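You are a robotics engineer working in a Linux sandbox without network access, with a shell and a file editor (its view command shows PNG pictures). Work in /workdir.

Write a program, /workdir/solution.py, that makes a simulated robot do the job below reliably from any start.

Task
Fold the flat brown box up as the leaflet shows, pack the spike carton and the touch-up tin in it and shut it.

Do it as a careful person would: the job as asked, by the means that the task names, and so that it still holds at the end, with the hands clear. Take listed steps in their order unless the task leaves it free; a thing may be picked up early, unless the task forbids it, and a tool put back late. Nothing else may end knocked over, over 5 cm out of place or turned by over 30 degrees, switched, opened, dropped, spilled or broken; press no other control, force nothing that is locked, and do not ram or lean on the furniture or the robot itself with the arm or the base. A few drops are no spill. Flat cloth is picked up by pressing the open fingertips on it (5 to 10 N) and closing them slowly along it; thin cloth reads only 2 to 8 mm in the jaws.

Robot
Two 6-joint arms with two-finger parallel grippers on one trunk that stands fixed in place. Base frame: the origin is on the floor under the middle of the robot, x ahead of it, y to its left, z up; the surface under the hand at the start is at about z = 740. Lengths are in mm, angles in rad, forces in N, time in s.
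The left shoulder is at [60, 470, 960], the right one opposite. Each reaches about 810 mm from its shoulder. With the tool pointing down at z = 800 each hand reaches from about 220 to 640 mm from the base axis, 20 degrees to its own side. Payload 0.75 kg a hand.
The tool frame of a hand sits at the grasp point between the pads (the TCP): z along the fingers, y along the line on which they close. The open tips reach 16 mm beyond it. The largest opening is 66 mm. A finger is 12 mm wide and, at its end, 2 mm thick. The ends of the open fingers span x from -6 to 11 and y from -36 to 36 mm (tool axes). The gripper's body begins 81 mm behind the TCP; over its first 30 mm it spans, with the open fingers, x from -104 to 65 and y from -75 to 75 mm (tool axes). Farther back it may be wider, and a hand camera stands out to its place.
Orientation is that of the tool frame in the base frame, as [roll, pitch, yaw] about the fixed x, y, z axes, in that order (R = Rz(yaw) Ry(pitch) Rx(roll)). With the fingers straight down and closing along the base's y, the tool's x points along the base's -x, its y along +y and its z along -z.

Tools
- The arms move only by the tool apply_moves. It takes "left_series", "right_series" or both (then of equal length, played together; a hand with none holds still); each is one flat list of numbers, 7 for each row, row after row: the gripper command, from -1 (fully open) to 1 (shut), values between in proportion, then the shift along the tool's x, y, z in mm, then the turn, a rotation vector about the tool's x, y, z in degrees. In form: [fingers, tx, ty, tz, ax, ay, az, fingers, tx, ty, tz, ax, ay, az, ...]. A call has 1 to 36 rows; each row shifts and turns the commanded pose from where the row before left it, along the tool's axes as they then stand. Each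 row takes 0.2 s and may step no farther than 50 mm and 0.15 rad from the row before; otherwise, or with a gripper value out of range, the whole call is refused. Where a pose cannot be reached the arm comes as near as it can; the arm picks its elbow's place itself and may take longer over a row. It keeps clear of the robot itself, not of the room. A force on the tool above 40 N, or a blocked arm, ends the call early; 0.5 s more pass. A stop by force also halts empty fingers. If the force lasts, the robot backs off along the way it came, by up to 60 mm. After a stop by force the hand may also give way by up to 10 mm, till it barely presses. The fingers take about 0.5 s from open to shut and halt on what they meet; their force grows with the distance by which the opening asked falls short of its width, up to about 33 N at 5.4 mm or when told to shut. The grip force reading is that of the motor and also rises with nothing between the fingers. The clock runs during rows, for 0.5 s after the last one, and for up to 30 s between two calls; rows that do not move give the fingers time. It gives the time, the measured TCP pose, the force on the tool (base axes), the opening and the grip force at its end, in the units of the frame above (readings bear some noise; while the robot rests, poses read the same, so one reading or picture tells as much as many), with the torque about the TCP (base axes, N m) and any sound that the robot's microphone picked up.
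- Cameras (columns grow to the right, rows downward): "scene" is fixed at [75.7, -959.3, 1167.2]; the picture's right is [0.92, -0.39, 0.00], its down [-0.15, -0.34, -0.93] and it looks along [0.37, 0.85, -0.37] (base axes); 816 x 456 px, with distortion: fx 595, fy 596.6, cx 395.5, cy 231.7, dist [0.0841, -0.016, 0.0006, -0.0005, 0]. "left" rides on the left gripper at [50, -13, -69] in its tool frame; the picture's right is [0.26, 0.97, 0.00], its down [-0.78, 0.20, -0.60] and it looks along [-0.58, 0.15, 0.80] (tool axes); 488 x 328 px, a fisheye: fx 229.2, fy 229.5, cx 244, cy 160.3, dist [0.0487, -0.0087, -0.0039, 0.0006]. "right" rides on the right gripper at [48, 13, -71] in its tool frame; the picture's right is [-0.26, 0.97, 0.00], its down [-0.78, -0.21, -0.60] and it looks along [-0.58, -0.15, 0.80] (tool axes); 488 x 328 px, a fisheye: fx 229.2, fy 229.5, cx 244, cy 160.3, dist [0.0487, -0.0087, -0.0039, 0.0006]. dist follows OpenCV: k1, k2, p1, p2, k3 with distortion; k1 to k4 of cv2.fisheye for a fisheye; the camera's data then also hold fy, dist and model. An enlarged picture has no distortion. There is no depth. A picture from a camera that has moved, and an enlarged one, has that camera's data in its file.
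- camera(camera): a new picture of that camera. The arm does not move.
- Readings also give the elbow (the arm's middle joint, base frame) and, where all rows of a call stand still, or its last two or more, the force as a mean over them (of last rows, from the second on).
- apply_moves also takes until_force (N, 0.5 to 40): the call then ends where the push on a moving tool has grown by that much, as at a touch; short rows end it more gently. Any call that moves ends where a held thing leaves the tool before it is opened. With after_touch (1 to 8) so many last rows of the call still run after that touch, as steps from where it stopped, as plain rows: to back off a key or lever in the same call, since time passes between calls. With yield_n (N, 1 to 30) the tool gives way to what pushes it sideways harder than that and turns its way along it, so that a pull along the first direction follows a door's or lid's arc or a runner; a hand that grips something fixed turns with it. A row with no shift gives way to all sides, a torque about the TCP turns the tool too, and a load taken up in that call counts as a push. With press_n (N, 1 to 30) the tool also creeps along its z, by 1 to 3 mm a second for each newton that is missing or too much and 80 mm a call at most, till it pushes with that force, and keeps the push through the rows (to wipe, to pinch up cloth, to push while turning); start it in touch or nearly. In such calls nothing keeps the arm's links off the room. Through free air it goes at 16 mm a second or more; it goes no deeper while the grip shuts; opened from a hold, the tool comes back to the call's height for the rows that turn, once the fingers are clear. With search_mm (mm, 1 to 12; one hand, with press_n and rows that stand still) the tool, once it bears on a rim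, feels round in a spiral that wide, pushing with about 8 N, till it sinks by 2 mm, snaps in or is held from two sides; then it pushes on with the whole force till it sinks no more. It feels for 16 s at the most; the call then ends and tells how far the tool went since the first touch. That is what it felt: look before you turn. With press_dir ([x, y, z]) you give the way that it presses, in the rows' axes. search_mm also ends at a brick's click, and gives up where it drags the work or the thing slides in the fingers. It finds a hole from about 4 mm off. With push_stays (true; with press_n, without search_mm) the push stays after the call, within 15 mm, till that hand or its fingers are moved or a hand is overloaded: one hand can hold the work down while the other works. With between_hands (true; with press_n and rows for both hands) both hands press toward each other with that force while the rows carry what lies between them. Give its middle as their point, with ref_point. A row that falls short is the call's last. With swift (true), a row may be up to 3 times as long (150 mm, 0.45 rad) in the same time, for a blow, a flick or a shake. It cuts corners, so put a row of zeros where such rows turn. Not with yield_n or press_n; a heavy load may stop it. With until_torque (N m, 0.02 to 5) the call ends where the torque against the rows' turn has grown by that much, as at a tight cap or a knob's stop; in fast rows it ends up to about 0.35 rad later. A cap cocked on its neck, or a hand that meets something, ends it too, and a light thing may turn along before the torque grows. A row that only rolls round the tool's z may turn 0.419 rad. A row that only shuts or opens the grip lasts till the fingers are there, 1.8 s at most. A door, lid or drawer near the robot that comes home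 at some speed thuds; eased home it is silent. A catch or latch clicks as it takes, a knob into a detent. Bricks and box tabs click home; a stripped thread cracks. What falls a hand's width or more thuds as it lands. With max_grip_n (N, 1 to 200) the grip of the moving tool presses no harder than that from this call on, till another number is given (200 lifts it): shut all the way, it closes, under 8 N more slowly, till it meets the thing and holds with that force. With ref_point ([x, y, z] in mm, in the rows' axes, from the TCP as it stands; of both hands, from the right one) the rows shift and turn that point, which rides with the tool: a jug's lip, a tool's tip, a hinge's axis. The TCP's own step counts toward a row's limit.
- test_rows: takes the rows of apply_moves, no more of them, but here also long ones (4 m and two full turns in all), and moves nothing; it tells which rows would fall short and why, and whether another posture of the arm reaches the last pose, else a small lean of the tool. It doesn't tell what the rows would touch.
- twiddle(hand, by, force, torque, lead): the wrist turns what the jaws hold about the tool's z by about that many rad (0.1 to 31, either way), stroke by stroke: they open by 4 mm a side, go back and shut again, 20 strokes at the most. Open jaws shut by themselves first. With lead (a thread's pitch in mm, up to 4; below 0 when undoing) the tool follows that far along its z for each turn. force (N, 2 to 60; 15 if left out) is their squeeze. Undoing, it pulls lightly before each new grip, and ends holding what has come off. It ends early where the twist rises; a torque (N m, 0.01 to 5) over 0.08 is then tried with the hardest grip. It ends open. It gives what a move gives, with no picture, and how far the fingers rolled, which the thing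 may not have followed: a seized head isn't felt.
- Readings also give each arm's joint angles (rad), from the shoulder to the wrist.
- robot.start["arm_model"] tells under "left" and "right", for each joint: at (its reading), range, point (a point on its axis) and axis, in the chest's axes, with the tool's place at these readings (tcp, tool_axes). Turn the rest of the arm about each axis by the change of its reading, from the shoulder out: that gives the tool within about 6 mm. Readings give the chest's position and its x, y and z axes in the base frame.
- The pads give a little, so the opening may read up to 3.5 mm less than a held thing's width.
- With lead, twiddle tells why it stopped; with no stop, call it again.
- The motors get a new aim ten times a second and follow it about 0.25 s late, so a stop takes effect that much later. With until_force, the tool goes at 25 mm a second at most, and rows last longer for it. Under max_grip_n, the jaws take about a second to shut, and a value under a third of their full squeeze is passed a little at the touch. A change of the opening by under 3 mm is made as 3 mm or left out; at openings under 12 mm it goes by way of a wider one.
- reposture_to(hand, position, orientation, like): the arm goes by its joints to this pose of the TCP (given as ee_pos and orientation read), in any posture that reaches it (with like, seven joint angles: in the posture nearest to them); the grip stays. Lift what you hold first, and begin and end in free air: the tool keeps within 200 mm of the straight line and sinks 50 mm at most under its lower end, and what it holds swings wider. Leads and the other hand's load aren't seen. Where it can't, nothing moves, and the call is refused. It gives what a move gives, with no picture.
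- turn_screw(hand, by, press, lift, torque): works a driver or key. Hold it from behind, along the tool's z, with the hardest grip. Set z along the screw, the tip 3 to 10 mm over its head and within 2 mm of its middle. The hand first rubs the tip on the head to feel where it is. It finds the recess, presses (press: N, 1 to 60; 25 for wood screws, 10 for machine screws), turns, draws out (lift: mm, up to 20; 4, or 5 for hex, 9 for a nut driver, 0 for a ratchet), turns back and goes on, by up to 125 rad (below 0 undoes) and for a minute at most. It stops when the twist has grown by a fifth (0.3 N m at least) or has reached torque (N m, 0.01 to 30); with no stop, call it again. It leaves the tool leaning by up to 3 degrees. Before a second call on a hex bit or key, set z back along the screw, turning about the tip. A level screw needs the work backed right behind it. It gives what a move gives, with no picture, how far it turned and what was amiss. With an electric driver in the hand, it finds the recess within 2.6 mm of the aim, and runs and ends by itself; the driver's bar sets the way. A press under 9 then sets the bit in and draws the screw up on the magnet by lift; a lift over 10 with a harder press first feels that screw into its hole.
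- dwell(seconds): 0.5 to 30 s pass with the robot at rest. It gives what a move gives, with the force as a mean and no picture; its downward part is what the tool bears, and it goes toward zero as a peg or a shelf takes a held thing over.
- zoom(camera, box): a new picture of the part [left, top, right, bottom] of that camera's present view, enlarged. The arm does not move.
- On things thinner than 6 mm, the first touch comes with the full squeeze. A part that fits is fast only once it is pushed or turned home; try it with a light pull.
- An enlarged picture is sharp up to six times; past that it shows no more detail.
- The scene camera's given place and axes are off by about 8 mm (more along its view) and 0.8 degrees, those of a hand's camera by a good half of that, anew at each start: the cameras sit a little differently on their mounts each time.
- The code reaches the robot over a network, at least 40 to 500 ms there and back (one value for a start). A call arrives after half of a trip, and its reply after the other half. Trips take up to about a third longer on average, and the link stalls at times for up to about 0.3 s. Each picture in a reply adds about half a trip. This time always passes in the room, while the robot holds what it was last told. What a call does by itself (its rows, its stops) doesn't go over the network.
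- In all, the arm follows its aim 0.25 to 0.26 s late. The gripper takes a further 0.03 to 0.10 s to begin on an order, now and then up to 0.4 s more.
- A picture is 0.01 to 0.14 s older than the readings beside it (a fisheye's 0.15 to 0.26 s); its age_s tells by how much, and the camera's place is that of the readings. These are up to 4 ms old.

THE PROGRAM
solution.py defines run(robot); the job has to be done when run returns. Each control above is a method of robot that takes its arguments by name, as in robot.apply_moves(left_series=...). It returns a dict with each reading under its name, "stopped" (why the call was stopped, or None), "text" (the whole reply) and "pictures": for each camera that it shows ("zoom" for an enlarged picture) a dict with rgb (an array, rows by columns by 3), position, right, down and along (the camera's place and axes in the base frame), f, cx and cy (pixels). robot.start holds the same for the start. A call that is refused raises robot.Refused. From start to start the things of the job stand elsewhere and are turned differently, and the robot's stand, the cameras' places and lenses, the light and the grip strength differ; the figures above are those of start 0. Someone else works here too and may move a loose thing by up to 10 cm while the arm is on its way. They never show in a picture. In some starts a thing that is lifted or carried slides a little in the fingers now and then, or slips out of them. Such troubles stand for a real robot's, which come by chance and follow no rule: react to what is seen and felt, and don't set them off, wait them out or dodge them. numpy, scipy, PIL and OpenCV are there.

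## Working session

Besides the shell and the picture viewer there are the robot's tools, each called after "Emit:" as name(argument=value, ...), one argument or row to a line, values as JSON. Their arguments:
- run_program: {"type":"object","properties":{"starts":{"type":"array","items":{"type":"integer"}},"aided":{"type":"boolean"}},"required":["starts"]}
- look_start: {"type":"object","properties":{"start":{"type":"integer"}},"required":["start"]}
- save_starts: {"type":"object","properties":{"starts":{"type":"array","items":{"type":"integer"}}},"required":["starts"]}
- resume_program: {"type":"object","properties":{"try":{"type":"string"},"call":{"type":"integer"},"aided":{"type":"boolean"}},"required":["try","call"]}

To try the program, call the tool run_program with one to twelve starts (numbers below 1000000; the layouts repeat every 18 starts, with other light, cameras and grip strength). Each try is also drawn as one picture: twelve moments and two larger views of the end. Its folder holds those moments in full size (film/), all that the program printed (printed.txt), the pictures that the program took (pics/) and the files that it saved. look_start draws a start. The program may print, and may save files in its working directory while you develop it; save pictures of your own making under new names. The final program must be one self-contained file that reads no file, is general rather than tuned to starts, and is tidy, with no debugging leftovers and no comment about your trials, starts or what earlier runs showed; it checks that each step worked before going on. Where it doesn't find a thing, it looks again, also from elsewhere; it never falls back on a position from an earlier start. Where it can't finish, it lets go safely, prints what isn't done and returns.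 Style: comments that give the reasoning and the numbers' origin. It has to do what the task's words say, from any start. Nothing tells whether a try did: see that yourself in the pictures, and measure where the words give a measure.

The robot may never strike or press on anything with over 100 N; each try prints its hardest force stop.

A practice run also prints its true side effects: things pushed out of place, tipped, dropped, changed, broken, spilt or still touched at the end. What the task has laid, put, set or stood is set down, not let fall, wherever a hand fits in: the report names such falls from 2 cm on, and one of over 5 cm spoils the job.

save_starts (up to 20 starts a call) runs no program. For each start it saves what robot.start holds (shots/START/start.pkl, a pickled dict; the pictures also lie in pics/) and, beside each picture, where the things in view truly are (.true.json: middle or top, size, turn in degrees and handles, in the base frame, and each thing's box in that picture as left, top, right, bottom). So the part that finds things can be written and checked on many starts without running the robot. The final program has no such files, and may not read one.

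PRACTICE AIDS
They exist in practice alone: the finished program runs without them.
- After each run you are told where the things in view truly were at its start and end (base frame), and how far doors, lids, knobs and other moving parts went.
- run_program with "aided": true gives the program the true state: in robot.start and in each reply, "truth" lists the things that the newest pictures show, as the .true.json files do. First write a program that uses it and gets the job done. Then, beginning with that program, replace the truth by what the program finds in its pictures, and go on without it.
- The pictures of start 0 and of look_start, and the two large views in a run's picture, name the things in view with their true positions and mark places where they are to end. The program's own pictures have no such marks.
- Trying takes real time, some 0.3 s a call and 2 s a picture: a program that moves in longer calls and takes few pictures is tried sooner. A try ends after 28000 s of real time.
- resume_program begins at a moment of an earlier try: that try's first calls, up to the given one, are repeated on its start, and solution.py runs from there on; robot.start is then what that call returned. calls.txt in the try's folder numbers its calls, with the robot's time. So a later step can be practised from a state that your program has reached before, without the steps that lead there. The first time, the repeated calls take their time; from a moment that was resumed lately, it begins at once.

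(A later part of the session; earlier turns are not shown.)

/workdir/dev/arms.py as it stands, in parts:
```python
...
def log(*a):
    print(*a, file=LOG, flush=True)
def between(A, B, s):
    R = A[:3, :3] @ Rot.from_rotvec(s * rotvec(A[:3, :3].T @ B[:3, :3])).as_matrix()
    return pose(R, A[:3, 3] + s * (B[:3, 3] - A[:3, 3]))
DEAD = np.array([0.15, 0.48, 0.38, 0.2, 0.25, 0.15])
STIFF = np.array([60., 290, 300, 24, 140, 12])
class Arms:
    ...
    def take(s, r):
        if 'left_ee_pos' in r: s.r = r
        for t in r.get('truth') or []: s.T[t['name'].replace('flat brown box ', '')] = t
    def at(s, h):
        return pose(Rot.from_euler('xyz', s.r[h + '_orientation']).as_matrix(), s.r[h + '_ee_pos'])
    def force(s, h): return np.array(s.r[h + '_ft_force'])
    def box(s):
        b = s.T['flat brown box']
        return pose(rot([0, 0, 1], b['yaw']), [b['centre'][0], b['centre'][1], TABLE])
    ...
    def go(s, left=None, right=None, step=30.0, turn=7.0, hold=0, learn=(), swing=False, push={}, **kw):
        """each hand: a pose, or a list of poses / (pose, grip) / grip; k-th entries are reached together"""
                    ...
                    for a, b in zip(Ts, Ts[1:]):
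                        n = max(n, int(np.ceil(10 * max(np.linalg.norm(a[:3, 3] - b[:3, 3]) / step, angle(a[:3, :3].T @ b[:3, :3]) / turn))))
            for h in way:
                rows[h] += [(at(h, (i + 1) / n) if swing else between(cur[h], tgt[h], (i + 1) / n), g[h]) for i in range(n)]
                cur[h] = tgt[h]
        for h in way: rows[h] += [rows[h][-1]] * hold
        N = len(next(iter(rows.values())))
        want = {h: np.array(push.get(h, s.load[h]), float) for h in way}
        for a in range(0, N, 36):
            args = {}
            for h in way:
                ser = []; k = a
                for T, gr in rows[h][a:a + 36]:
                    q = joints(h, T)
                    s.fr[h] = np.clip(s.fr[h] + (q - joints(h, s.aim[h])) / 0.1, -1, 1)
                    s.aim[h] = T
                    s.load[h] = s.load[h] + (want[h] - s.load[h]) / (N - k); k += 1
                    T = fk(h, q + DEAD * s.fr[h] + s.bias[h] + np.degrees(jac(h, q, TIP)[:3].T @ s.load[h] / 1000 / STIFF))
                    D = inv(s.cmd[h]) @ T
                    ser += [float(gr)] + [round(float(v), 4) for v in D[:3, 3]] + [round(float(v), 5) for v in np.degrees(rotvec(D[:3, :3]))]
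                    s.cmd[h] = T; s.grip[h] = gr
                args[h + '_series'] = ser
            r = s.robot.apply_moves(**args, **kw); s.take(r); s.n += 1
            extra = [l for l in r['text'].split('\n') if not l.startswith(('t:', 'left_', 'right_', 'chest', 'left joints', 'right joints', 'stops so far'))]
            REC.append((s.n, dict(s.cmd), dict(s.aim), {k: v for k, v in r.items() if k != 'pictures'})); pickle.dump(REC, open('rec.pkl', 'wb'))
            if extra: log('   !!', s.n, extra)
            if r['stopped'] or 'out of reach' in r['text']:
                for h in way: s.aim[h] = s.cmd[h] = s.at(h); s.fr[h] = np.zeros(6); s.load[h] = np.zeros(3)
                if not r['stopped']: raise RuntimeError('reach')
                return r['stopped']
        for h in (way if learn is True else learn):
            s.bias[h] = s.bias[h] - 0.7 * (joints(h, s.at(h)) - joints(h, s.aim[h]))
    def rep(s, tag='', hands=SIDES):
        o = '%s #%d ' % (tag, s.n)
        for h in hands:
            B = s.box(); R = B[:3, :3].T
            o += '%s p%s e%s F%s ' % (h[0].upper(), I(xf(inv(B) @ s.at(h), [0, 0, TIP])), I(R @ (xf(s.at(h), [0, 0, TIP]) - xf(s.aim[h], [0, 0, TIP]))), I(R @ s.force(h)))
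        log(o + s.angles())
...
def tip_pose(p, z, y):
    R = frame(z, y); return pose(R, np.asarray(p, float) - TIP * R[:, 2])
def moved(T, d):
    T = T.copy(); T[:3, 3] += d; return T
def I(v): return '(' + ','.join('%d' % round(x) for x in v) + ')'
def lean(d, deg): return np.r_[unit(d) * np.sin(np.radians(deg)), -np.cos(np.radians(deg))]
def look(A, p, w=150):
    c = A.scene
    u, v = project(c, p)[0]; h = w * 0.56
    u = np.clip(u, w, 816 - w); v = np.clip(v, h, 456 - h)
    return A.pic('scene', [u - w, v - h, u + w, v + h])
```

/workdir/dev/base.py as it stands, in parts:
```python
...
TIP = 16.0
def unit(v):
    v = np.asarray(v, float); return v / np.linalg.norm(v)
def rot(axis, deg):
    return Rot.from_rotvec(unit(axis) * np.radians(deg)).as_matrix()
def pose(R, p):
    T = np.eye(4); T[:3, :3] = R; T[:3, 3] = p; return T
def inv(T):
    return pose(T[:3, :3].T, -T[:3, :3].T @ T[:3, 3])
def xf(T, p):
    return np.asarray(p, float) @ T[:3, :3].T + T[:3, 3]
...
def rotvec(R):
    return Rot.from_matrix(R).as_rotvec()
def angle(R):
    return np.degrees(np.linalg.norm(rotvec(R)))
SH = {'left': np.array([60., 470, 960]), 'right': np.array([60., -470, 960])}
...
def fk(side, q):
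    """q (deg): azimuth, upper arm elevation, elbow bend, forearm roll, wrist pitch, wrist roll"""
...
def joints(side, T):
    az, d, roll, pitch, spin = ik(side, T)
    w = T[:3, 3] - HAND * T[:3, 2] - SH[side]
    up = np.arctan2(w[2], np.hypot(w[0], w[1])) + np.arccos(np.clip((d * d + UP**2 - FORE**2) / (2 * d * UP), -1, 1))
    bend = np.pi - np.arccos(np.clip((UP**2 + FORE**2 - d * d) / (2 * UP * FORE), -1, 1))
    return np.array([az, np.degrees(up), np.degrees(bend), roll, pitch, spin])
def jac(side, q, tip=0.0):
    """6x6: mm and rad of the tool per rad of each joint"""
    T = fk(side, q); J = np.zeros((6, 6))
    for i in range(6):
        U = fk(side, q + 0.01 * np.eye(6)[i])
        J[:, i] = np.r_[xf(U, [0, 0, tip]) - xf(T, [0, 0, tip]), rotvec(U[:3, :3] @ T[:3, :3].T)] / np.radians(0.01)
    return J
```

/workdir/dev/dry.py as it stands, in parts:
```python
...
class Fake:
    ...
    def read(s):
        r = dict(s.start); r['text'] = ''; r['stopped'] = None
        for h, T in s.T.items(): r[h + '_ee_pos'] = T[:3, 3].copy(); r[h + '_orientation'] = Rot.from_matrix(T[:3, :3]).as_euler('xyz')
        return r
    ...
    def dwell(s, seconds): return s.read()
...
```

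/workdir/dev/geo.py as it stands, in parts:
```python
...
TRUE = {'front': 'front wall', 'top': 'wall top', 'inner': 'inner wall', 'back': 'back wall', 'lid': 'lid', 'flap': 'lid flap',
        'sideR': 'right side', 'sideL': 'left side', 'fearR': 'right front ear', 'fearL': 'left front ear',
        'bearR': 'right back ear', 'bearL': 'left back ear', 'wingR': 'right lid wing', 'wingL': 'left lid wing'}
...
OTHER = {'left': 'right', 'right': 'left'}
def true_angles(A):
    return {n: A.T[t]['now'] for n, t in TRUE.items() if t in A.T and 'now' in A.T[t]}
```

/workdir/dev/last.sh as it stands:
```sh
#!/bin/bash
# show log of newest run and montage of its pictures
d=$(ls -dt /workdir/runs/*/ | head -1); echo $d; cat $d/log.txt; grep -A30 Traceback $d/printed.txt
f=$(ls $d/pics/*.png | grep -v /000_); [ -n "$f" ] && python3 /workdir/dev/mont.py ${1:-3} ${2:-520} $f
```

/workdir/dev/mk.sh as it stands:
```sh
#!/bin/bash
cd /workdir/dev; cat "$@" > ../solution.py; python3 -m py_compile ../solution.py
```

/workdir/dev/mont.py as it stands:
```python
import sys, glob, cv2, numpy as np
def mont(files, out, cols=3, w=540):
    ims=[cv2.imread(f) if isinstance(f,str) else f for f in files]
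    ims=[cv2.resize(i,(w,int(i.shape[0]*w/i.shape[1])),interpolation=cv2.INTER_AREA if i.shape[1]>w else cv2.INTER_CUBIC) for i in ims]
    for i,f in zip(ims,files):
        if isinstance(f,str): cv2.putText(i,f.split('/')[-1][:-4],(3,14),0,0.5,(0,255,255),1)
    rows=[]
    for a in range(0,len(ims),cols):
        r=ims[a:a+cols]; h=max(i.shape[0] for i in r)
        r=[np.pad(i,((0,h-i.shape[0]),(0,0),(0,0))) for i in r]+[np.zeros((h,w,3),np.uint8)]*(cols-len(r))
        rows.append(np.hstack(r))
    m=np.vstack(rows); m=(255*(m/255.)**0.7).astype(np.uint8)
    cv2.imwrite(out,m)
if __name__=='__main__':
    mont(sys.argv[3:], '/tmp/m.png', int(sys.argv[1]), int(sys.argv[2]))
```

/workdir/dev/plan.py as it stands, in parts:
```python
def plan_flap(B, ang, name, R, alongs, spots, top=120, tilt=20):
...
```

```bash
cd /workdir/dev; ./last.sh
```

```text
/workdir/runs/017_start3/
===== sideR
plan sideR margin 19 right (0, 0, 1) holder (-64,0,3) [-0.  -0.6 -0.8]
touch #3 L p(-66,2,10) e(-2,2,3) F(2,-3,4) R p(122,-2,11) e(1,0,4) F(7,7,10) box(442,9,741) y-164 t0 
z0 -0.12174666232158415
hold #4 L p(-66,2,9) e(-2,2,4) F(1,-1,30) R p(124,0,18) e(3,2,-5) F(-4,-5,-5) box(442,9,741) y-164 t0 
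-- push 10
push #6 L p(-66,2,9) e(-2,2,4) F(-7,2,28) R p(107,1,12) e(0,3,2) F(19,6,5) box(442,9,741) y-164 t0 
a6 #7 R p(106,-1,17) e(0,3,-6) F(11,-4,-6) box(442,9,741) y-163 t0 RS=6 
a12 #8 R p(107,0,21) e(0,4,-8) F(11,-2,-6) box(443,9,741) y-163 t0 RS=10 
a18 #9 R p(73,28,36) e(-32,32,2) F(0,2,-3) box(443,9,741) y-163 t0 
released #10 R p(127,-6,54) e(3,-2,-7) F(-5,-6,-4) box(443,9,741) y-163 t0 
-- push 14
push #12 L p(-66,4,9) e(-3,3,4) F(-9,3,29) R p(107,0,12) e(-1,5,2) F(23,5,4) box(443,9,741) y-163 t0 
a6 #13 R p(106,1,19) e(-2,6,-5) F(15,-3,-5) box(444,9,741) y-163 t0 RS=7 
a12 #14 R p(106,1,23) e(-2,6,-6) F(13,-5,-5) box(444,9,741) y-163 t0 RS=11 
a18 #15 R p(106,1,27) e(-1,6,-8) F(14,-2,-6) box(445,9,741) y-163 t0 RS=15 
a26 #16 R p(104,1,32) e(-1,6,-9) F(15,-1,-3) box(445,9,741) y-163 t0 RS=22 
a36 #17 R p(98,1,42) e(-2,6,-7) F(14,-1,0) box(445,9,741) y-163 t0 RS=34 
a48 #18 R p(89,2,52) e(-3,6,-5) F(12,-1,3) box(445,9,741) y-163 t0 RS=48 
released #19 R p(128,-7,56) e(3,-2,-6) F(-5,-7,-3) box(445,9,741) y-163 t0 RS=20 
top60 #21 R p(87,-5,38) e(9,-1,-8) F(8,6,-1) box(445,9,741) y-163 t0 RS=47 
   rest #22 box(445,9,741) y-163 t0 RS=22 
top75 #24 R p(78,-6,44) e(9,-2,-5) F(11,8,1) box(445,9,741) y-163 t0 RS=60 
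   rest #25 box(445,9,741) y-163 t0 RS=28 
top90 #27 R p(69,-6,47) e(9,-3,-4) F(11,8,1) box(445,9,741) y-163 t0 RS=71 
   rest #28 box(445,9,741) y-163 t0 RS=34 
top105 #30 R p(60,-10,46) e(11,-6,-3) F(12,8,3) box(445,9,741) y-163 t0 RS=83 
   rest #31 box(445,9,741) y-163 t0 RS=41 
top120 #33 R p(46,-10,45) e(8,-6,0) F(10,6,4) box(445,9,741) y-163 t0 RS=106 
   rest #34 box(445,9,741) y-163 t0 RS=54 
top135 #36 R p(37,-9,41) e(6,-6,1) F(10,6,5) box(445,9,741) y-163 t0 RS=122 
   rest #38 box(445,9,741) y-163 t0 RS=64 
dwell #38 box(445,9,741) y-163 t0 RS=64 
dwell #38 box(445,9,741) y-163 t0 RS=64 
saved s1 at call 39
```

```bash
cd /workdir/dev
cp ../runs/017_start3/s1.pkl s1.pkl
cat > e13.py <<'E'
up = np.array([0, 0, 1.])
def run(robot):
    A = Arms(robot, '/workdir/dev/s1.pkl'); B = A.box(); h = 'right'
    def L(x, z, t=10): return B @ tip_pose([x, 10, z], lean([-1, 0], t), [0, -1, 0])
    def arc(t, r=40): t = np.radians(t); return L(86.5 + r * np.cos(t) + 7 * np.sin(t), 1.5 + r * np.sin(t) - 2 * np.cos(t))
    A.go(right=[L(150, 90), (L(150, 30), 1)], swing=True); A.rep('pre')
    for top, t in ((125, 0), (125, 3), (125, 10), (125, 30), (150, 0), (165, 0), (180, 0), (185, 10)):
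        t0 = A.T['right side']['now']
        A.go(right=[arc(t) for t in np.arange(t0 - 20, top, 10)] + [arc(top)], step=10, push={h: B[:3, :3] @ [-5 * np.sin(np.radians(top)), 0, 5 * np.cos(np.radians(top))]}); A.rep('top%d' % top, [h])
        if t: A.take(robot.dwell(seconds=t)); A.rep(' after %d s' % t, [h])
        if top == 180: look(A, xf(B, [60, 0, 30]), 130)
        A.go(right=[arc(t) for t in np.arange(top, 40, -10)], step=12, push={h: [0, 0, 0]}); A.rep('   rest', [])
    A.take(robot.dwell(seconds=30)); A.rep('dwell', [])
E
./mk.sh base.py arms.py geo.py plan.py e13.py; time python3 dry.py 3 /workdir/dev/s1.pkl; tail -5 ../runs/017_start3/calls.txt | cut -c1-150
```

```text
dry ok
   !! 40 ['']

37 83.3 s zoom
38 86.9 s apply_moves
39 90.6 s dwell
40 111.3 s dwell
41 113.0 s apply_moves
real	0m0.833s
user	0m0.928s
sys	0m0.052s
```

Emit:
resume_program(
  try="017_start3",
  call=41,
  aided=true,
)

```text
start 3: the program ran to its end; ended at 256 s after 23 calls; force stops 0; side effects: none; picture: runs/018_start3/film.png
truly, at the start (base frame, mm): flat brown box middle [442.0, 9.0, 742.0], turned -164.0 degrees; spike carton middle [620.0, 271.0, 750.0], turned 24.0 degrees; flat brown box inside top [442.0, 8.0, 743.0], turned -164.0 degrees; touch-up tin middle [347.0, 264.0, 750.0], turned 120.0 degrees; flat brown box right side middle [333.0, -23.0, 742.0], turned to -0.0 degrees (shut 90.0, open 0.0); flat brown box right front ear middle [303.0, 81.0, 742.0], turned to -0.0 degrees (shut 90.0, open 0.0); flat brown box right back ear middle [364.0, -126.0, 742.0], turned to -0.0 degrees (shut 90.0, open 0.0); flat brown box inner wall middle [395.0, 170.0, 742.0], turned to 0.0 degrees (shut 90.0, open 0.0); flat brown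 box wall top middle [403.0, 142.0, 742.0], turned to -0.0 degrees (shut 90.0, open 0.0); flat brown box front wall middle [411.0, 113.0, 742.0], turned to 0.0 degrees (shut 90.0, open 0.0); flat brown box back wall middle [473.0, -94.0, 742.0], turned to -0.1 degrees (shut 90.0, open 0.0); flat brown box right lid wing middle [404.0, -225.0, 741.0], turned to -0.0 degrees (shut 90.0, open 0.0); flat brown box left front ear middle [520.0, 144.0, 742.0], turned to -0.0 degrees (shut 90.0, open 0.0); flat brown box left side middle [551.0, 41.0, 742.0], turned to -0.0 degrees (shut 90.0, open 0.0); flat brown box lid middle [502.0, -193.0, 741.0], turned to 0.1 degrees (shut 90.0, open 0.0); flat brown box left back ear middle [581.0, -62.0, 742.0], turned to -0.0 degrees (shut 90.0, open 0.0)
truly, at the end (base frame, mm): flat brown box middle [514.0, 35.0, 742.0], turned -166.0 degrees; spike carton middle [620.0, 271.0, 750.0], turned 24.0 degrees; flat brown box inside top [514.0, 33.0, 743.0], turned -166.0 degrees; touch-up tin middle [347.0, 264.0, 750.0], turned 120.0 degrees; flat brown box right side middle [413.0, 10.0, 762.0], turned to 50.2 degrees (shut 90.0, open 0.0); flat brown box right back ear middle [439.0, -95.0, 762.0], turned to 0.0 degrees (shut 90.0, open 0.0); flat brown box right front ear middle [387.0, 114.0, 762.0], turned to 0.0 degrees (shut 90.0, open 0.0); flat brown box front wall middle [487.0, 140.0, 742.0], turned to 0.0 degrees (shut 90.0, open 0.0); flat brown box back wall middle [540.0, -70.0, 742.0], turned to -0.0 degrees (shut 90.0, open 0.0); flat brown box left side middle [623.0, 62.0, 742.0], turned to 0.2 degrees (shut 90.0, open 0.0); flat brown box wall top middle [480.0, 169.0, 742.0], turned to -0.0 degrees (shut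 90.0, open 0.0); flat brown box inner wall middle [473.0, 197.0, 742.0], turned to -0.0 degrees (shut 90.0, open 0.0); flat brown box left front ear middle [597.0, 166.0, 742.0], turned to 0.1 degrees (shut 90.0, open 0.0); flat brown box left back ear middle [649.0, -42.0, 742.0], turned to 0.3 degrees (shut 90.0, open 0.0); flat brown box right lid wing middle [466.0, -198.0, 742.0], turned to 0.0 degrees (shut 90.0, open 0.0); flat brown box lid middle [565.0, -170.0, 741.0], turned to 0.0 degrees (shut 90.0, open 0.0)
truly, parts that move: flat brown box right side turns from 90 (shut) to 0 (open) degrees: -0 at the start, -0 to 123.7 on the way, 50.2 at the end; flat brown box right front ear turns from 90 (shut) to 0 (open) degrees: -0 at the start, -0 to -0 on the way, 0 at the end; flat brown box right back ear turns from 90 (shut) to 0 (open) degrees: -0 at the start, -0 to 0.1 on the way, 0 at the end; flat brown box inner wall turns from 90 (shut) to 0 (open) degrees: 0 at the start, 0 to 0 on the way, -0 at the end; flat brown box wall top turns from 90 (shut) to 0 (open) degrees: -0 at the start, -0 to -0 on the way, -0 at the end; flat brown box front wall turns from 90 (shut) to 0 (open) degrees: 0 at the start, 0 to 0 on the way, 0 at the end; flat brown box back wall turns from 90 (shut) to 0 (open) degrees: -0.1 at the start, -0.1 to 0.1 on the way, -0 at the end; flat brown box right lid wing turns from 90 (shut) to 0 (open) degrees: -0 at the start, -0 to -0 on the way, 0 at the end
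```

```bash
cd /workdir/dev; ./last.sh
```

```text
/workdir/runs/018_start3/
pre #40 L p(-65,12,126) e(3,-2,-9) F(-1,2,-3) R p(148,9,30) e(-2,-1,0) F(-1,-2,2) box(434,19,741) y-162 t0 RS=63 
top125 #41 R p(119,15,34) e(-7,9,-1) F(7,6,2) box(490,30,741) y-163 t0 RS=58 
   rest #42 box(491,30,742) y-164 t0 RS=53 
top125 #43 R p(122,17,32) e(-8,9,-4) F(8,6,3) box(494,31,741) y-164 t0 RS=53 
 after 3 s #43 R p(122,16,32) e(-9,9,-3) F(6,4,2) box(495,31,741) y-164 t0 RS=53 
   rest #44 box(495,31,741) y-164 t0 RS=53 
top125 #45 R p(123,18,32) e(-9,11,-3) F(7,6,2) box(496,31,741) y-164 t0 RS=53 
 after 10 s #45 R p(122,18,32) e(-11,12,-3) F(5,5,2) box(497,31,741) y-164 t0 RS=53 
   rest #46 box(497,31,742) y-164 t0 RS=49 
top125 #47 R p(125,19,32) e(-9,12,-3) F(7,6,1) box(498,32,741) y-164 t0 RS=49 
 after 30 s #47 R p(124,20,32) e(-11,11,-4) F(2,1,2) box(499,32,741) y-165 t0 RS=49 
   rest #48 box(499,32,741) y-165 t0 RS=49 
top150 #49 R p(129,16,18) e(-2,5,-5) F(7,6,2) box(509,34,741) y-166 t0 RS=48 
   rest #50 box(509,34,741) y-166 t0 RS=49 
top165 #51 R p(130,13,7) e(1,3,-7) F(7,6,3) box(513,35,741) y-166 t0 RS=50 
   rest #52 box(514,35,742) y-166 t0 RS=50 
top180 #53 R p(133,9,0) e(6,0,-3) F(14,10,12) box(514,35,742) y-166 t0 RS=50 
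   rest #55 box(514,35,742) y-166 t0 RS=50 
top185 #56 R p(134,8,0) e(7,-1,0) F(14,11,16) box(514,35,742) y-166 t0 RS=50 
 after 10 s #56 R p(133,7,0) e(6,-3,0) F(13,10,17) box(514,35,742) y-166 t0 RS=50 
   rest #57 box(514,35,742) y-166 t0 RS=50 
dwell #57 box(514,35,742) y-166 t0 RS=50 
```

```bash
cd /workdir/dev; python3 - <<'E'
s=open('e13.py').read()
s=s.replace("A.rep('pre')","A.go(left=moved(A.aim['left'], [0, 0, -112])); A.go(left=moved(A.aim['left'], [0, 0, -18]), step=4, push={'left': -22 * up}); A.rep('pre')")
open('e13.py','w').write(s)
E
./mk.sh base.py arms.py geo.py plan.py e13.py
```

```text
(no output)
```

Emit:
resume_program(
  try="017_start3",
  call=41,
  aided=true,
)

```text
start 3: the program ran to its end; ended at 256 s after 25 calls; force stops 1, the hardest at 40 N; side effects: kit box is still touched; picture: runs/019_start3/film.png
truly, at the start (base frame, mm): flat brown box middle [442.0, 9.0, 742.0], turned -164.0 degrees; spike carton middle [620.0, 271.0, 750.0], turned 24.0 degrees; flat brown box inside top [442.0, 8.0, 743.0], turned -164.0 degrees; touch-up tin middle [347.0, 264.0, 750.0], turned 120.0 degrees; flat brown box right side middle [333.0, -23.0, 742.0], turned to -0.0 degrees (shut 90.0, open 0.0); flat brown box right front ear middle [303.0, 81.0, 742.0], turned to -0.0 degrees (shut 90.0, open 0.0); flat brown box right back ear middle [364.0, -126.0, 742.0], turned to -0.0 degrees (shut 90.0, open 0.0); flat brown box inner wall middle [395.0, 170.0, 742.0], turned to 0.0 degrees (shut 90.0, open 0.0); flat brown box wall top middle [403.0, 142.0, 742.0], turned to -0.0 degrees (shut 90.0, open 0.0); flat brown box front wall middle [411.0, 113.0, 742.0], turned to 0.0 degrees (shut 90.0,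 open 0.0); flat brown box back wall middle [473.0, -94.0, 742.0], turned to -0.1 degrees (shut 90.0, open 0.0); flat brown box right lid wing middle [404.0, -225.0, 741.0], turned to -0.0 degrees (shut 90.0, open 0.0); flat brown box left front ear middle [520.0, 144.0, 742.0], turned to -0.0 degrees (shut 90.0, open 0.0); flat brown box left side middle [551.0, 41.0, 742.0], turned to -0.0 degrees (shut 90.0, open 0.0); flat brown box lid middle [502.0, -193.0, 741.0], turned to 0.1 degrees (shut 90.0, open 0.0); flat brown box left back ear middle [581.0, -62.0, 742.0], turned to -0.0 degrees (shut 90.0, open 0.0)
truly, at the end (base frame, mm): flat brown box middle [482.0, 31.0, 741.0], turned -165.0 degrees; spike carton middle [620.0, 271.0, 750.0], turned 24.0 degrees; flat brown box inside top [482.0, 29.0, 743.0], turned -165.0 degrees; touch-up tin middle [347.0, 264.0, 750.0], turned 120.0 degrees; flat brown box right side middle [394.0, 7.0, 768.0], turned to 79.7 degrees (shut 90.0, open 0.0); flat brown box left side middle [591.0, 60.0, 742.0], turned to 0.4 degrees (shut 90.0, open 0.0); flat brown box front wall middle [454.0, 135.0, 742.0], turned to 0.0 degrees (shut 90.0, open 0.0); flat brown box back wall middle [510.0, -74.0, 741.0], turned to 0.0 degrees (shut 90.0, open 0.0); flat brown box right back ear middle [421.0, -97.0, 768.0], turned to -0.7 degrees (shut 90.0, open 0.0); flat brown box wall top middle [447.0, 164.0, 742.0], turned to -0.0 degrees (shut 90.0, open 0.0); flat brown box left front ear middle [564.0, 163.0, 742.0], turned to 0.5 degrees (shut 90.0, open 0.0); flat brown box left back ear middle [619.0, -45.0, 742.0], turned to 0.4 degrees (shut 90.0, open 0.0); flat brown box right front ear middle [366.0, 111.0, 768.0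], turned to -0.7 degrees (shut 90.0, open 0.0); flat brown box inner wall middle [439.0, 193.0, 742.0], turned to -0.0 degrees (shut 90.0, open 0.0); flat brown box right lid wing middle [438.0, -203.0, 742.0], turned to 0.0 degrees (shut 90.0, open 0.0); flat brown box lid middle [536.0, -174.0, 741.0], turned to -0.0 degrees (shut 90.0, open 0.0)
truly, parts that move: flat brown box right side turns from 90 (shut) to 0 (open) degrees: -0 at the start, -0 to 138.8 on the way, 79.7 at the end; flat brown box right front ear turns from 90 (shut) to 0 (open) degrees: -0 at the start, -11 to -0 on the way, -0.7 at the end; flat brown box right back ear turns from 90 (shut) to 0 (open) degrees: -0 at the start, -11 to -0 on the way, -0.7 at the end; flat brown box inner wall turns from 90 (shut) to 0 (open) degrees: 0 at the start, -0.1 to 0 on the way, -0 at the end; flat brown box wall top turns from 90 (shut) to 0 (open) degrees: -0 at the start, -0.1 to -0 on the way, -0 at the end; flat brown box front wall turns from 90 (shut) to 0 (open) degrees: 0 at the start, 0 to 0.5 on the way, 0 at the end; flat brown box back wall turns from 90 (shut) to 0 (open) degrees: -0.1 at the start, -0.1 to 0.2 on the way, 0 at the end; flat brown box right lid wing turns from 90 (shut) to 0 (open) degrees: -0 at the start, -0 to -0 on the way, 0 at the end
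```

```bash
cd /workdir/dev; ./last.sh
```

```text
/workdir/runs/019_start3/
pre #42 L p(-65,11,9) e(2,-3,4) F(9,-14,34) R p(149,9,29) e(-2,-1,-1) F(0,-1,2) box(435,19,741) y-162 t0 RS=63 
top125 #43 R p(67,14,32) e(-3,4,-4) F(10,5,3) box(435,19,741) y-162 t0 RS=125 
   rest #44 box(435,19,741) y-162 t0 RS=67 
top125 #45 R p(66,15,33) e(-4,6,-2) F(9,5,3) box(435,18,741) y-162 t0 RS=125 
 after 3 s #45 R p(66,15,33) e(-5,6,-2) F(6,3,3) box(436,18,741) y-162 t0 RS=126 
   rest #46 box(436,18,741) y-162 t0 RS=73 
top125 #47 R p(67,15,33) e(-4,7,-3) F(10,6,3) box(436,18,741) y-162 t0 RS=124 
 after 10 s #47 R p(67,15,33) e(-5,7,-2) F(6,2,3) box(437,18,741) y-162 t0 RS=125 
   rest #48 box(437,18,741) y-162 t0 RS=73 
top125 #49 R p(69,13,32) e(-3,5,-3) F(9,7,3) box(437,18,741) y-162 t0 RS=123 
 after 30 s #49 R p(67,12,32) e(-6,5,-4) F(5,1,3) box(438,17,741) y-162 t0 RS=126 
   rest #50 box(438,17,741) y-162 t0 RS=74 
top150 #51 R p(66,5,21) e(8,-2,-3) F(15,8,11) box(438,17,741) y-162 t0 RBE=-6 RFE=-6 RS=138 
   rest #52 box(438,17,741) y-162 t0 RBE=-1 RFE=-1 RS=78 
   !! 53 ['stopped in row 12 (left hand): the force on the tool passed its limit at 40 N (the readings are from after the stop); the commanded pose is now the measured one']
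top165 #53 R p(68,2,19) e(0,0,0) F(-5,-5,3) box(441,19,741) y-163 t0 RBE=-11 RFE=-11 RS=139 
   rest #54 box(448,21,741) y-163 t0 RS=80 
top180 #55 R p(98,10,0) e(8,-1,-3) F(11,8,10) box(477,29,742) y-165 t0 RS=94 
   rest #57 box(480,30,741) y-165 t0 RS=80 
top185 #58 R p(103,10,0) e(8,-1,0) F(16,14,17) box(482,30,741) y-165 t0 RS=88 
 after 10 s #58 R p(103,10,0) e(8,-1,0) F(13,10,16) box(482,31,741) y-165 t0 RS=89 
   rest #59 box(482,31,741) y-165 t0 RS=80 
dwell #59 box(482,31,741) y-165 t0 RS=80 
```

```bash
cd /workdir/dev
cat > e14.py <<'E'
up = np.array([0, 0, 1.])
def trial(A, name, R, alongs, spots, tries, tops=()):
    B = A.box(); log('=====', name)
    h, L0, Hd, d = plan_flap(B, true_angles(A), name, R, alongs, spots); o = OTHER[h]; L = L0
    A.go(**{o: (moved(Hd, [0, 0, 90]), 1), h: (L(R + 12, 90), -1)}, swing=True); A.go(**{o: moved(Hd, [0, 0, 18]), h: L(R + 12, 20)}, learn=True)
    A.go(**{o: moved(Hd, [0, 0, 3]), h: L(R + 12, 12)}, step=4, hold=2, push={o: -18 * up}); A.rep('hold')
    now = lambda: A.T[TRUE[name]]['now']
    def arc(t, r, lead=0): t = np.radians(t); return L(r * np.cos(t), r * np.sin(t) + lead)
    for tilt, F in tries:
        L = lambda s, z: L0(s, z, tilt)
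        A.go(**{h: [L(R + 14, 15), L(R + 12, -4)]}, step=3); z0 = -4 + A.at(h)[2, 3] - A.aim[h][2, 3]
        A.go(**{h: L(R - 2, z0 - 2), o: A.aim[o]}, step=2, push={h: -F * d, o: -18 * up + 0.4 * F * d}); f0 = A.force(h) @ d; seen = []
        for t in (3, 7, 11, 15, 20, 26, 36, 48):
            g = np.radians(t); was = now()
            A.go(**{h: arc(t, R - 2, 7)}, step=4, push={h: -F * (np.cos(g) * d + np.sin(g) * up) + 0.3 * F * (np.cos(g) * up - np.sin(g) * d)}); seen.append(now())
            if now() < was - 1 or (t > 10 and now() < 2): break
        A.go(**{h: L(R + 14, 50), o: A.aim[o]}, push={h: [0, 0, 0], o: -18 * up}); A.rep('tilt %d F %d z0 %.0f f0 %.0f %s' % (tilt, F, z0, f0, I(seen)), [])
        if now() > 8: break
    if now() > 8 and tops:
        L = lambda s, z: L0(s, z, 20)
        A.go(**{h: L(R + 14, 2)}, step=10)
        A.go(**{h: [arc(t, R - 10) for t in np.arange(10, 111, 10)]}, step=10, push={h: -5 * d}); A.rep('110', [h])
        L = lambda s, z: L0(s, z, -10)
        for top in tops:
            g = np.radians(top)
            A.go(**{h: [arc(t, R - 10) for t in np.arange(100, top + 1, 10)]}, step=10, push={h: 7 * (np.cos(g) * up - np.sin(g) * d)}, hold=12); A.rep('top%d' % top, [h])
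            A.go(**{h: [arc(t, R - 10) for t in np.arange(top, 60, -10)]}, step=10, push={h: [0, 0, 0]}); A.rep('   rest', [])
        look(A, xf(B, [0, 200, 30]), 150)
    A.go(**{h: moved(A.aim[h], [0, 0, 110]), o: moved(A.aim[o], [0, 0, 130])}, push={h: [0, 0, 0], o: [0, 0, 0]})
def drag(A, h, spot, N, move, turn):
    B = A.box(); p = xf(B, [*spot, 3]); r = np.cross(p - SH[h], [0, 0, -1]); T = tip_pose(p, [0, 0, -1], r)
    A.go(**{h: (moved(T, [0, 0, 60]), -1)}, swing=True); A.go(**{h: moved(T, [0, 0, 15])}, learn=True); A.go(**{h: moved(T, [0, 0, 3])}, step=4, push={h: -N * up}); A.rep('press', [h])
    U = pose(rot(up, turn) @ T[:3, :3], T[:3, 3] + [*move, 3])
    A.go(**{h: U}, step=8, turn=3, push={h: -N * up + 0.3 * N * unit([*move, 1e-3])}); A.rep('drag %s %d' % (move, turn), [h])
    A.go(**{h: moved(U, [0, 0, 120])}, push={h: [0, 0, 0]}); A.rep('off', [])
def run(robot):
    A = Arms(robot)
    if A.box()[1, 3] > -100:
        trial(A, 'sideR', 53.5, (-40, 0, 40), [(80, 0), (120, 2), (150, 4)], [(t, F) for F in (5, 8, 11) for t in (-8, 0, 10, 35)])
    else:
        drag(A, 'right', (0, 0), 8, (-60, 0), 0); drag(A, 'right', (0, 0), 8, (-40, 20), 20); drag(A, 'right', (0, 0), 8, (0.1, 0), -20)
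        trial(A, 'wingL', 41, (-20, 0, 20), [(80, 0), (120, 2), (150, 4)], [(20, 10), (20, 14), (20, 18)], (130, 150, 170, 190))
E
./mk.sh base.py arms.py geo.py plan.py e14.py; python3 dry.py 3; python3 dry.py 10; grep plan /tmp/dry/log.txt
cat > last.sh <<'E'
#!/bin/bash
# last.sh [n runs] [cols] [width]: logs of the newest runs and montage of their pictures
ds=$(ls -d /workdir/runs/*/ | sort | tail -${1:-1}); f=""
for d in $ds; do echo $d; cat $d/log.txt | cut -c1-${W:-220}; grep -A30 Traceback $d/printed.txt; f="$f $(ls $d/pics/*.png | grep -v /000_)"; done
[ -n "$(echo $f)" ] && python3 /workdir/dev/mont.py ${2:-3} ${3:-520} $f
E
```

```text
dry ok
===== sideR

call 30 left long row 1 [ -1.  -21.4 -39.5 -23.5   2.6  -1.    1.5]
call 36 left long row 1 [ -1.  -26.2 -50.1 -25.3   3.4  -1.3   2. ]
dry ok
   !! 1 ['']

plan wingL margin 3 left (0, 15, -1) holder (38,214,3) [ 0.   0.6 -0.8]
```

```bash
cd /workdir/dev; python3 - <<'E'
s=open('arms.py').read()
a=s.index("        for a in range(0, N, 36):"); b=s.index("            r = s.robot.apply_moves")
s=s[:a]+'''        cmds = []; last = dict(s.cmd)
        for k in range(N):
            now = {}
            for h in way:
                T = rows[h][k][0]; q = joints(h, T)
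                s.fr[h] = np.clip(s.fr[h] + (q - joints(h, s.aim[h])) / 0.1, -1, 1); s.aim[h] = T
                s.load[h] = s.load[h] + (want[h] - s.load[h]) / max(N - hold - k, 1)
                now[h] = fk(h, q + DEAD * s.fr[h] + s.bias[h] + np.degrees(jac(h, q, TIP)[:3].T @ s.load[h] / 1000 / STIFF))
            n = max(int(max(np.linalg.norm(now[h][:3, 3] - last[h][:3, 3]) / 46, angle(last[h][:3, :3].T @ now[h][:3, :3]) / 8.2)) + 1 for h in way)
            cmds += [{h: (between(last[h], now[h], (i + 1) / n), rows[h][k][1]) for h in way} for i in range(n)]; last = now
        for a in range(0, len(cmds), 36):
            args = {h + '_series': [] for h in way}
            for row in cmds[a:a + 36]:
                for h, (T, gr) in row.items():
                    D = inv(s.cmd[h]) @ T; s.cmd[h] = T; s.grip[h] = gr
                    args[h + '_series'] += [float(gr), *D[:3, 3].tolist(), *np.degrees(rotvec(D[:3, :3])).tolist()]
'''+s[b:]
s=s.replace("if not l.startswith(('t:'","if l and not l.startswith(('t:'")
open('arms.py','w').write(s)
E
./mk.sh base.py arms.py geo.py plan.py e14.py; python3 dry.py 3; python3 dry.py 10
```

```text
dry ok
===== sideR

dry ok
press #3 R p(-6,-3,-5) e(-6,-3,-11) F(0,0,0) box(515,-237,742) y2 t0 
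```

Emit:
run_program(
  starts=[3,10],
  aided=true,
)

```text
start 3: the program ran to its end; ended at 147 s after 78 calls; force stops 0; side effects: none; picture: runs/020_start3/film.png
truly, at the start (base frame, mm): flat brown box middle [442.0, 9.0, 742.0], turned -164.0 degrees; spike carton middle [620.0, 271.0, 750.0], turned 24.0 degrees; flat brown box inside top [442.0, 8.0, 743.0], turned -164.0 degrees; touch-up tin middle [347.0, 264.0, 750.0], turned 120.0 degrees; flat brown box right side middle [333.0, -23.0, 742.0], turned to -0.0 degrees (shut 90.0, open 0.0); flat brown box right front ear middle [303.0, 81.0, 742.0], turned to -0.0 degrees (shut 90.0, open 0.0); flat brown box right back ear middle [364.0, -126.0, 742.0], turned to -0.0 degrees (shut 90.0, open 0.0); flat brown box inner wall middle [395.0, 170.0, 742.0], turned to 0.0 degrees (shut 90.0, open 0.0); flat brown box wall top middle [403.0, 142.0, 742.0], turned to -0.0 degrees (shut 90.0, open 0.0); flat brown box front wall middle [411.0, 113.0, 742.0], turned to 0.0 degrees (shut 90.0, open 0.0); flat brown box back wall middle [473.0, -94.0, 742.0], turned to -0.1 degrees (shut 90.0, open 0.0); flat brown box right lid wing middle [404.0, -225.0, 741.0], turned to -0.0 degrees (shut 90.0, open 0.0); flat brown box left front ear middle [520.0, 144.0, 742.0], turned to -0.0 degrees (shut 90.0, open 0.0); flat brown box left side middle [551.0, 41.0, 742.0], turned to -0.0 degrees (shut 90.0, open 0.0); flat brown box lid middle [502.0, -193.0, 741.0], turned to 0.1 degrees (shut 90.0, open 0.0); flat brown box left back ear middle [581.0, -62.0, 742.0], turned to -0.0 degrees (shut 90.0, open 0.0)
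truly, at the end (base frame, mm): flat brown box middle [440.0, 15.0, 741.0], turned -162.0 degrees; spike carton middle [620.0, 271.0, 750.0], turned 24.0 degrees; flat brown box inside top [440.0, 14.0, 743.0], turned -162.0 degrees; touch-up tin middle [347.0, 264.0, 750.0], turned 120.0 degrees; flat brown box left side middle [547.0, 50.0, 742.0], turned to 0.1 degrees (shut 90.0, open 0.0); flat brown box left front ear middle [514.0, 152.0, 742.0], turned to 0.1 degrees (shut 90.0, open 0.0); flat brown box left back ear middle [580.0, -52.0, 742.0], turned to 0.2 degrees (shut 90.0, open 0.0); flat brown box front wall middle [406.0, 118.0, 742.0], turned to 0.0 degrees (shut 90.0, open 0.0); flat brown box back wall middle [473.0, -88.0, 741.0], turned to 0.0 degrees (shut 90.0, open 0.0); flat brown box right side middle [332.0, -20.0, 742.0], turned to 0.1 degrees (shut 90.0, open 0.0); flat brown box wall top middle [397.0, 147.0, 742.0], turned to -0.0 degrees (shut 90.0, open 0.0); flat brown box right back ear middle [365.0, -122.0, 742.0], turned to 0.1 degrees (shut 90.0, open 0.0); flat brown box right front ear middle [299.0, 83.0, 742.0], turned to 0.2 degrees (shut 90.0, open 0.0); flat brown box inner wall middle [388.0, 175.0, 742.0], turned to -0.0 degrees (shut 90.0, open 0.0); flat brown box left lid wing middle [603.0, -158.0, 742.0], turned to 0.0 degrees (shut 90.0, open 0.0); flat brown box lid middle [505.0, -186.0, 742.0], turned to 0.0 degrees (shut 90.0, open 0.0)
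truly, parts that move: flat brown box right side turns from 90 (shut) to 0 (open) degrees: -0 at the start, -0 to 13.6 on the way, 0.1 at the end; flat brown box right front ear turns from 90 (shut) to 0 (open) degrees: -0 at the start, -0 to 0.2 on the way, 0.2 at the end; flat brown box right back ear turns from 90 (shut) to 0 (open) degrees: -0 at the start, -0 to 0.1 on the way, 0.1 at the end; flat brown box inner wall turns from 90 (shut) to 0 (open) degrees: 0 at the start, 0 to 0 on the way, -0 at the end; flat brown box wall top turns from 90 (shut) to 0 (open) degrees: -0 at the start, -0 to -0 on the way, -0 at the end; flat brown box front wall turns from 90 (shut) to 0 (open) degrees: 0 at the start, 0 to 0.1 on the way, 0 at the end; flat brown box back wall turns from 90 (shut) to 0 (open) degrees: -0.1 at the start, -0.1 to 0.1 on the way, 0 at the end; flat brown box right lid wing turns from 90 (shut) to 0 (open) degrees: -0 at the start, -0 to -0 on the way, -0 at the end

start 10: the program ran to its end; ended at 71 s after 37 calls; force stops 0; side effects: none; picture: runs/020_start10/film.png
truly, at the start (base frame, mm): flat brown box middle [515.0, -237.0, 742.0], turned 2.0 degrees; spike carton middle [329.0, 101.0, 750.0], turned 56.0 degrees; flat brown box inside top [515.0, -236.0, 743.0], turned 2.0 degrees; touch-up tin middle [479.0, 228.0, 750.0], turned 146.0 degrees; flat brown box left lid wing middle [403.0, -27.0, 741.0], turned to -0.0 degrees (shut 90.0, open 0.0); flat brown box lid flap middle [502.0, 72.0, 741.0], turned to -0.0 degrees (shut 90.0, open 0.0); flat brown box left side middle [402.0, -242.0, 742.0], turned to -0.0 degrees (shut 90.0, open 0.0); flat brown box lid middle [506.0, -26.0, 741.0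], turned to 0.1 degrees (shut 90.0, open 0.0); flat brown box left back ear middle [397.0, -135.0, 742.0], turned to -0.0 degrees (shut 90.0, open 0.0); flat brown box left front ear middle [406.0, -350.0, 742.0], turned to -0.0 degrees (shut 90.0, open 0.0); flat brown box back wall middle [510.0, -129.0, 742.0], turned to -0.1 degrees (shut 90.0, open 0.0); flat brown box front wall middle [519.0, -346.0, 742.0], turned to 0.0 degrees (shut 90.0, open 0.0); flat brown box wall top middle [520.0, -375.0, 742.0], turned to -0.0 degrees (shut 90.0, open 0.0); flat brown box right lid wing middle [608.0, -19.0, 741.0], turned to -0.0 degrees (shut 90.0, open 0.0); flat brown box inner wall middle [522.0, -405.0, 742.0], turned to 0.0 degrees (shut 90.0, open 0.0); flat brown box right side middle [628.0, -233.0, 742.0], turned to -0.0 degrees (shut 90.0, open 0.0)
truly, at the end (base frame, mm): flat brown box middle [448.0, -216.0, 742.0], turned -9.0 degrees; spike carton middle [325.0, 105.0, 750.0], turned 58.0 degrees; flat brown box inside top [449.0, -215.0, 743.0], turned -9.0 degrees; touch-up tin middle [479.0, 228.0, 750.0], turned 146.0 degrees; flat brown box lid middle [481.0, -8.0, 741.0], turned to 0.0 degrees (shut 90.0, open 0.0); flat brown box left lid wing middle [380.0, 11.0, 742.0], turned to 0.0 degrees (shut 90.0, open 0.0); flat brown box right lid wing middle [583.0, -20.0, 742.0], turned to 0.4 degrees (shut 90.0, open 0.0); flat brown box left back ear middle [353.0, -93.0, 742.0], turned to 0.2 degrees (shut 90.0, open 0.0); flat brown box back wall middle [465.0, -109.0, 742.0], turned to -0.0 degrees (shut 90.0, open 0.0); flat brown box right back ear middle [577.0, -128.0, 742.0], turned to 0.1 degrees (shut 90.0, open 0.0); flat brown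 box lid flap middle [496.0, 90.0, 742.0], turned to 0.4 degrees (shut 90.0, open 0.0); flat brown box left side middle [337.0, -199.0, 742.0], turned to 0.1 degrees (shut 90.0, open 0.0); flat brown box right side middle [560.0, -234.0, 742.0], turned to 0.3 degrees (shut 90.0, open 0.0); flat brown box front wall middle [432.0, -323.0, 741.0], turned to -0.0 degrees (shut 90.0, open 0.0); flat brown box left front ear middle [320.0, -305.0, 742.0], turned to 0.1 degrees (shut 90.0, open 0.0); flat brown box right front ear middle [544.0, -340.0, 742.0], turned to 0.1 degrees (shut 90.0, open 0.0)
truly, parts that move: flat brown box left lid wing turns from 90 (shut) to 0 (open) degrees: -0 at the start, -0 to 1.6 on the way, 0 at the end; flat brown box lid flap turns from 90 (shut) to 0 (open) degrees: -0 at the start, -0 to 0.4 on the way, 0.4 at the end; flat brown box left side turns from 90 (shut) to 0 (open) degrees: -0 at the start, -0 to 0.1 on the way, 0.1 at the end; flat brown box lid turns from 90 (shut) to 0 (open) degrees: 0.1 at the start, -0 to 0.1 on the way, 0 at the end; flat brown box left back ear turns from 90 (shut) to 0 (open) degrees: -0 at the start, -0 to 0.2 on the way, 0.2 at the end; flat brown box left front ear turns from 90 (shut) to 0 (open) degrees: -0 at the start, -0 to 0.2 on the way, 0.1 at the end; flat brown box back wall turns from 90 (shut) to 0 (open) degrees: -0.1 at the start, -0.1 to 0 on the way, -0 at the end; flat brown box front wall turns from 90 (shut) to 0 (open) degrees: 0 at the start, 0 to 0.1 on the way, -0 at the end
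```

```bash
cd /workdir/dev; ./last.sh 2
```

```text
/workdir/runs/020_start10/
press #3 R p(-4,-2,5) e(-4,-2,-1) F(-8,-5,16) box(515,-237,741) y2 t0 
drag (-60, 0) 0 #4 R p(-8,-1,5) e(1,0,-1) F(9,2,4) box(464,-236,741) y1 t0 
off #5 box(463,-236,741) y1 t0 
press #8 R p(-2,-2,5) e(-2,-2,-1) F(-5,-4,16) box(463,-236,741) y1 t0 
drag (-40, 20) 20 #9 R p(-2,10,5) e(-2,2,-1) F(7,2,5) box(423,-224,741) y0 t0 
off #10 box(422,-224,741) y0 t0 
press #13 R p(-3,0,5) e(-3,0,-1) F(-3,-2,13) box(422,-224,741) y0 t0 
drag (0.1, 0) -20 #14 R p(-10,-5,4) e(-2,-1,-2) F(-3,-2,14) box(430,-220,741) y-1 t0 
off #15 box(430,-220,741) y-1 t0 
===== wingL
plan wingL margin 21 left (-20, 15, -1) holder (68,194,3) [ 0.   0.6 -0.8]
hold #18 L p(-104,196,24) e(0,1,0) F(0,-1,2) R p(66,194,10) e(-2,0,4) F(-9,-7,29) box(430,-220,742) y-1 t0 
tilt 20 F 10 z0 6 f0 20 (1,1,1) #24 box(435,-221,742) y-1 t0 
   !! 28 ['stopped in row 1 (left hand): the arm was blocked (hand on something outside); the commanded pose is now the measured one']
tilt 20 F 14 z0 6 f0 20 (1,2,0) #30 box(447,-220,742) y-7 t0 
tilt 20 F 18 z0 6 f0 2 (0,0,0) #36 box(448,-216,742) y-9 t0 
/workdir/runs/020_start3/
===== sideR
plan sideR margin 19 right (0, 0, 1) holder (-64,0,3) [-0.  -0.6 -0.8]
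hold #3 L p(-64,-1,9) e(-1,-1,3) F(6,-9,28) R p(121,-2,23) e(0,0,0) F(0,-1,2) box(442,9,741) y-164 t0 
tilt -8 F 5 z0 10 f0 22 (0,0,0) #9 box(445,10,741) y-164 t0 
tilt 0 F 5 z0 2 f0 7 (0,0,0) #15 box(445,10,741) y-164 t0 
tilt 10 F 5 z0 -1 f0 8 (1,1,1) #21 box(445,10,741) y-164 t0 RS=1 
tilt 35 F 5 z0 1 f0 9 (3,1) #26 box(446,9,741) y-164 t0 RS=1 
tilt -8 F 8 z0 10 f0 8 (0,0,0) #32 box(446,9,741) y-164 t0 
tilt 0 F 8 z0 2 f0 7 (0,0,0) #38 box(446,9,741) y-164 t0 
tilt 10 F 8 z0 -1 f0 17 (4,7,9,0) #45 box(446,9,741) y-163 t0 
tilt 35 F 8 z0 1 f0 14 (4,1) #50 box(447,8,741) y-163 t0 RS=1 
tilt -8 F 11 z0 10 f0 8 (0,0,0) #56 box(447,8,741) y-163 t0 
tilt 0 F 11 z0 2 f0 7 (0,0,0) #62 box(447,8,741) y-163 t0 
tilt 10 F 11 z0 -1 f0 22 (4,7,9,14,0) #70 box(448,8,741) y-163 t0 
tilt 35 F 11 z0 1 f0 20 (4,8,10,0) #77 box(449,8,741) y-163 t0 
```

```bash
cd /workdir/dev
python3 - <<'E'
s=open('e14.py').read()
a=s.index("        for t in (3, 7, 11"); b=s.index("        A.go(**{h: L(R + 14, 50)")
s=s[:a]+'''        g = np.radians(35)
        A.go(**{h: [arc(t, R - 2, 7) for t in speed]}, step=50, push={h: -F * (np.cos(g) * d + np.sin(g) * up) + 0.3 * F * (np.cos(g) * up - np.sin(g) * d)}); seen.append(now())
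'''+s[b:]
s=s.replace("for tilt, F in tries:","for tilt, F, speed in tries:").replace("'tilt %d F %d z0 %.0f f0 %.0f %s' % (tilt, F, z0, f0, I(seen))","'tilt %d F %d %s z0 %.0f f0 %.0f %s' % (tilt, F, speed, z0, f0, I(seen))")
s=s[:s.index('def run(')]+'''def run(robot):
    A = Arms(robot)
    trial(A, 'sideR', 53.5, (-40, 0, 40), [(80, 0), (120, 2), (150, 4)], [(12, F, sp) for F in (4, 6, 8, 11) for sp in ((6, 12, 18, 26, 36, 48), (20, 48))])
'''
open('e15.py','w').write(s)
E
./mk.sh base.py arms.py geo.py plan.py e15.py; python3 dry.py 3
```

```text
dry ok
===== sideR
```

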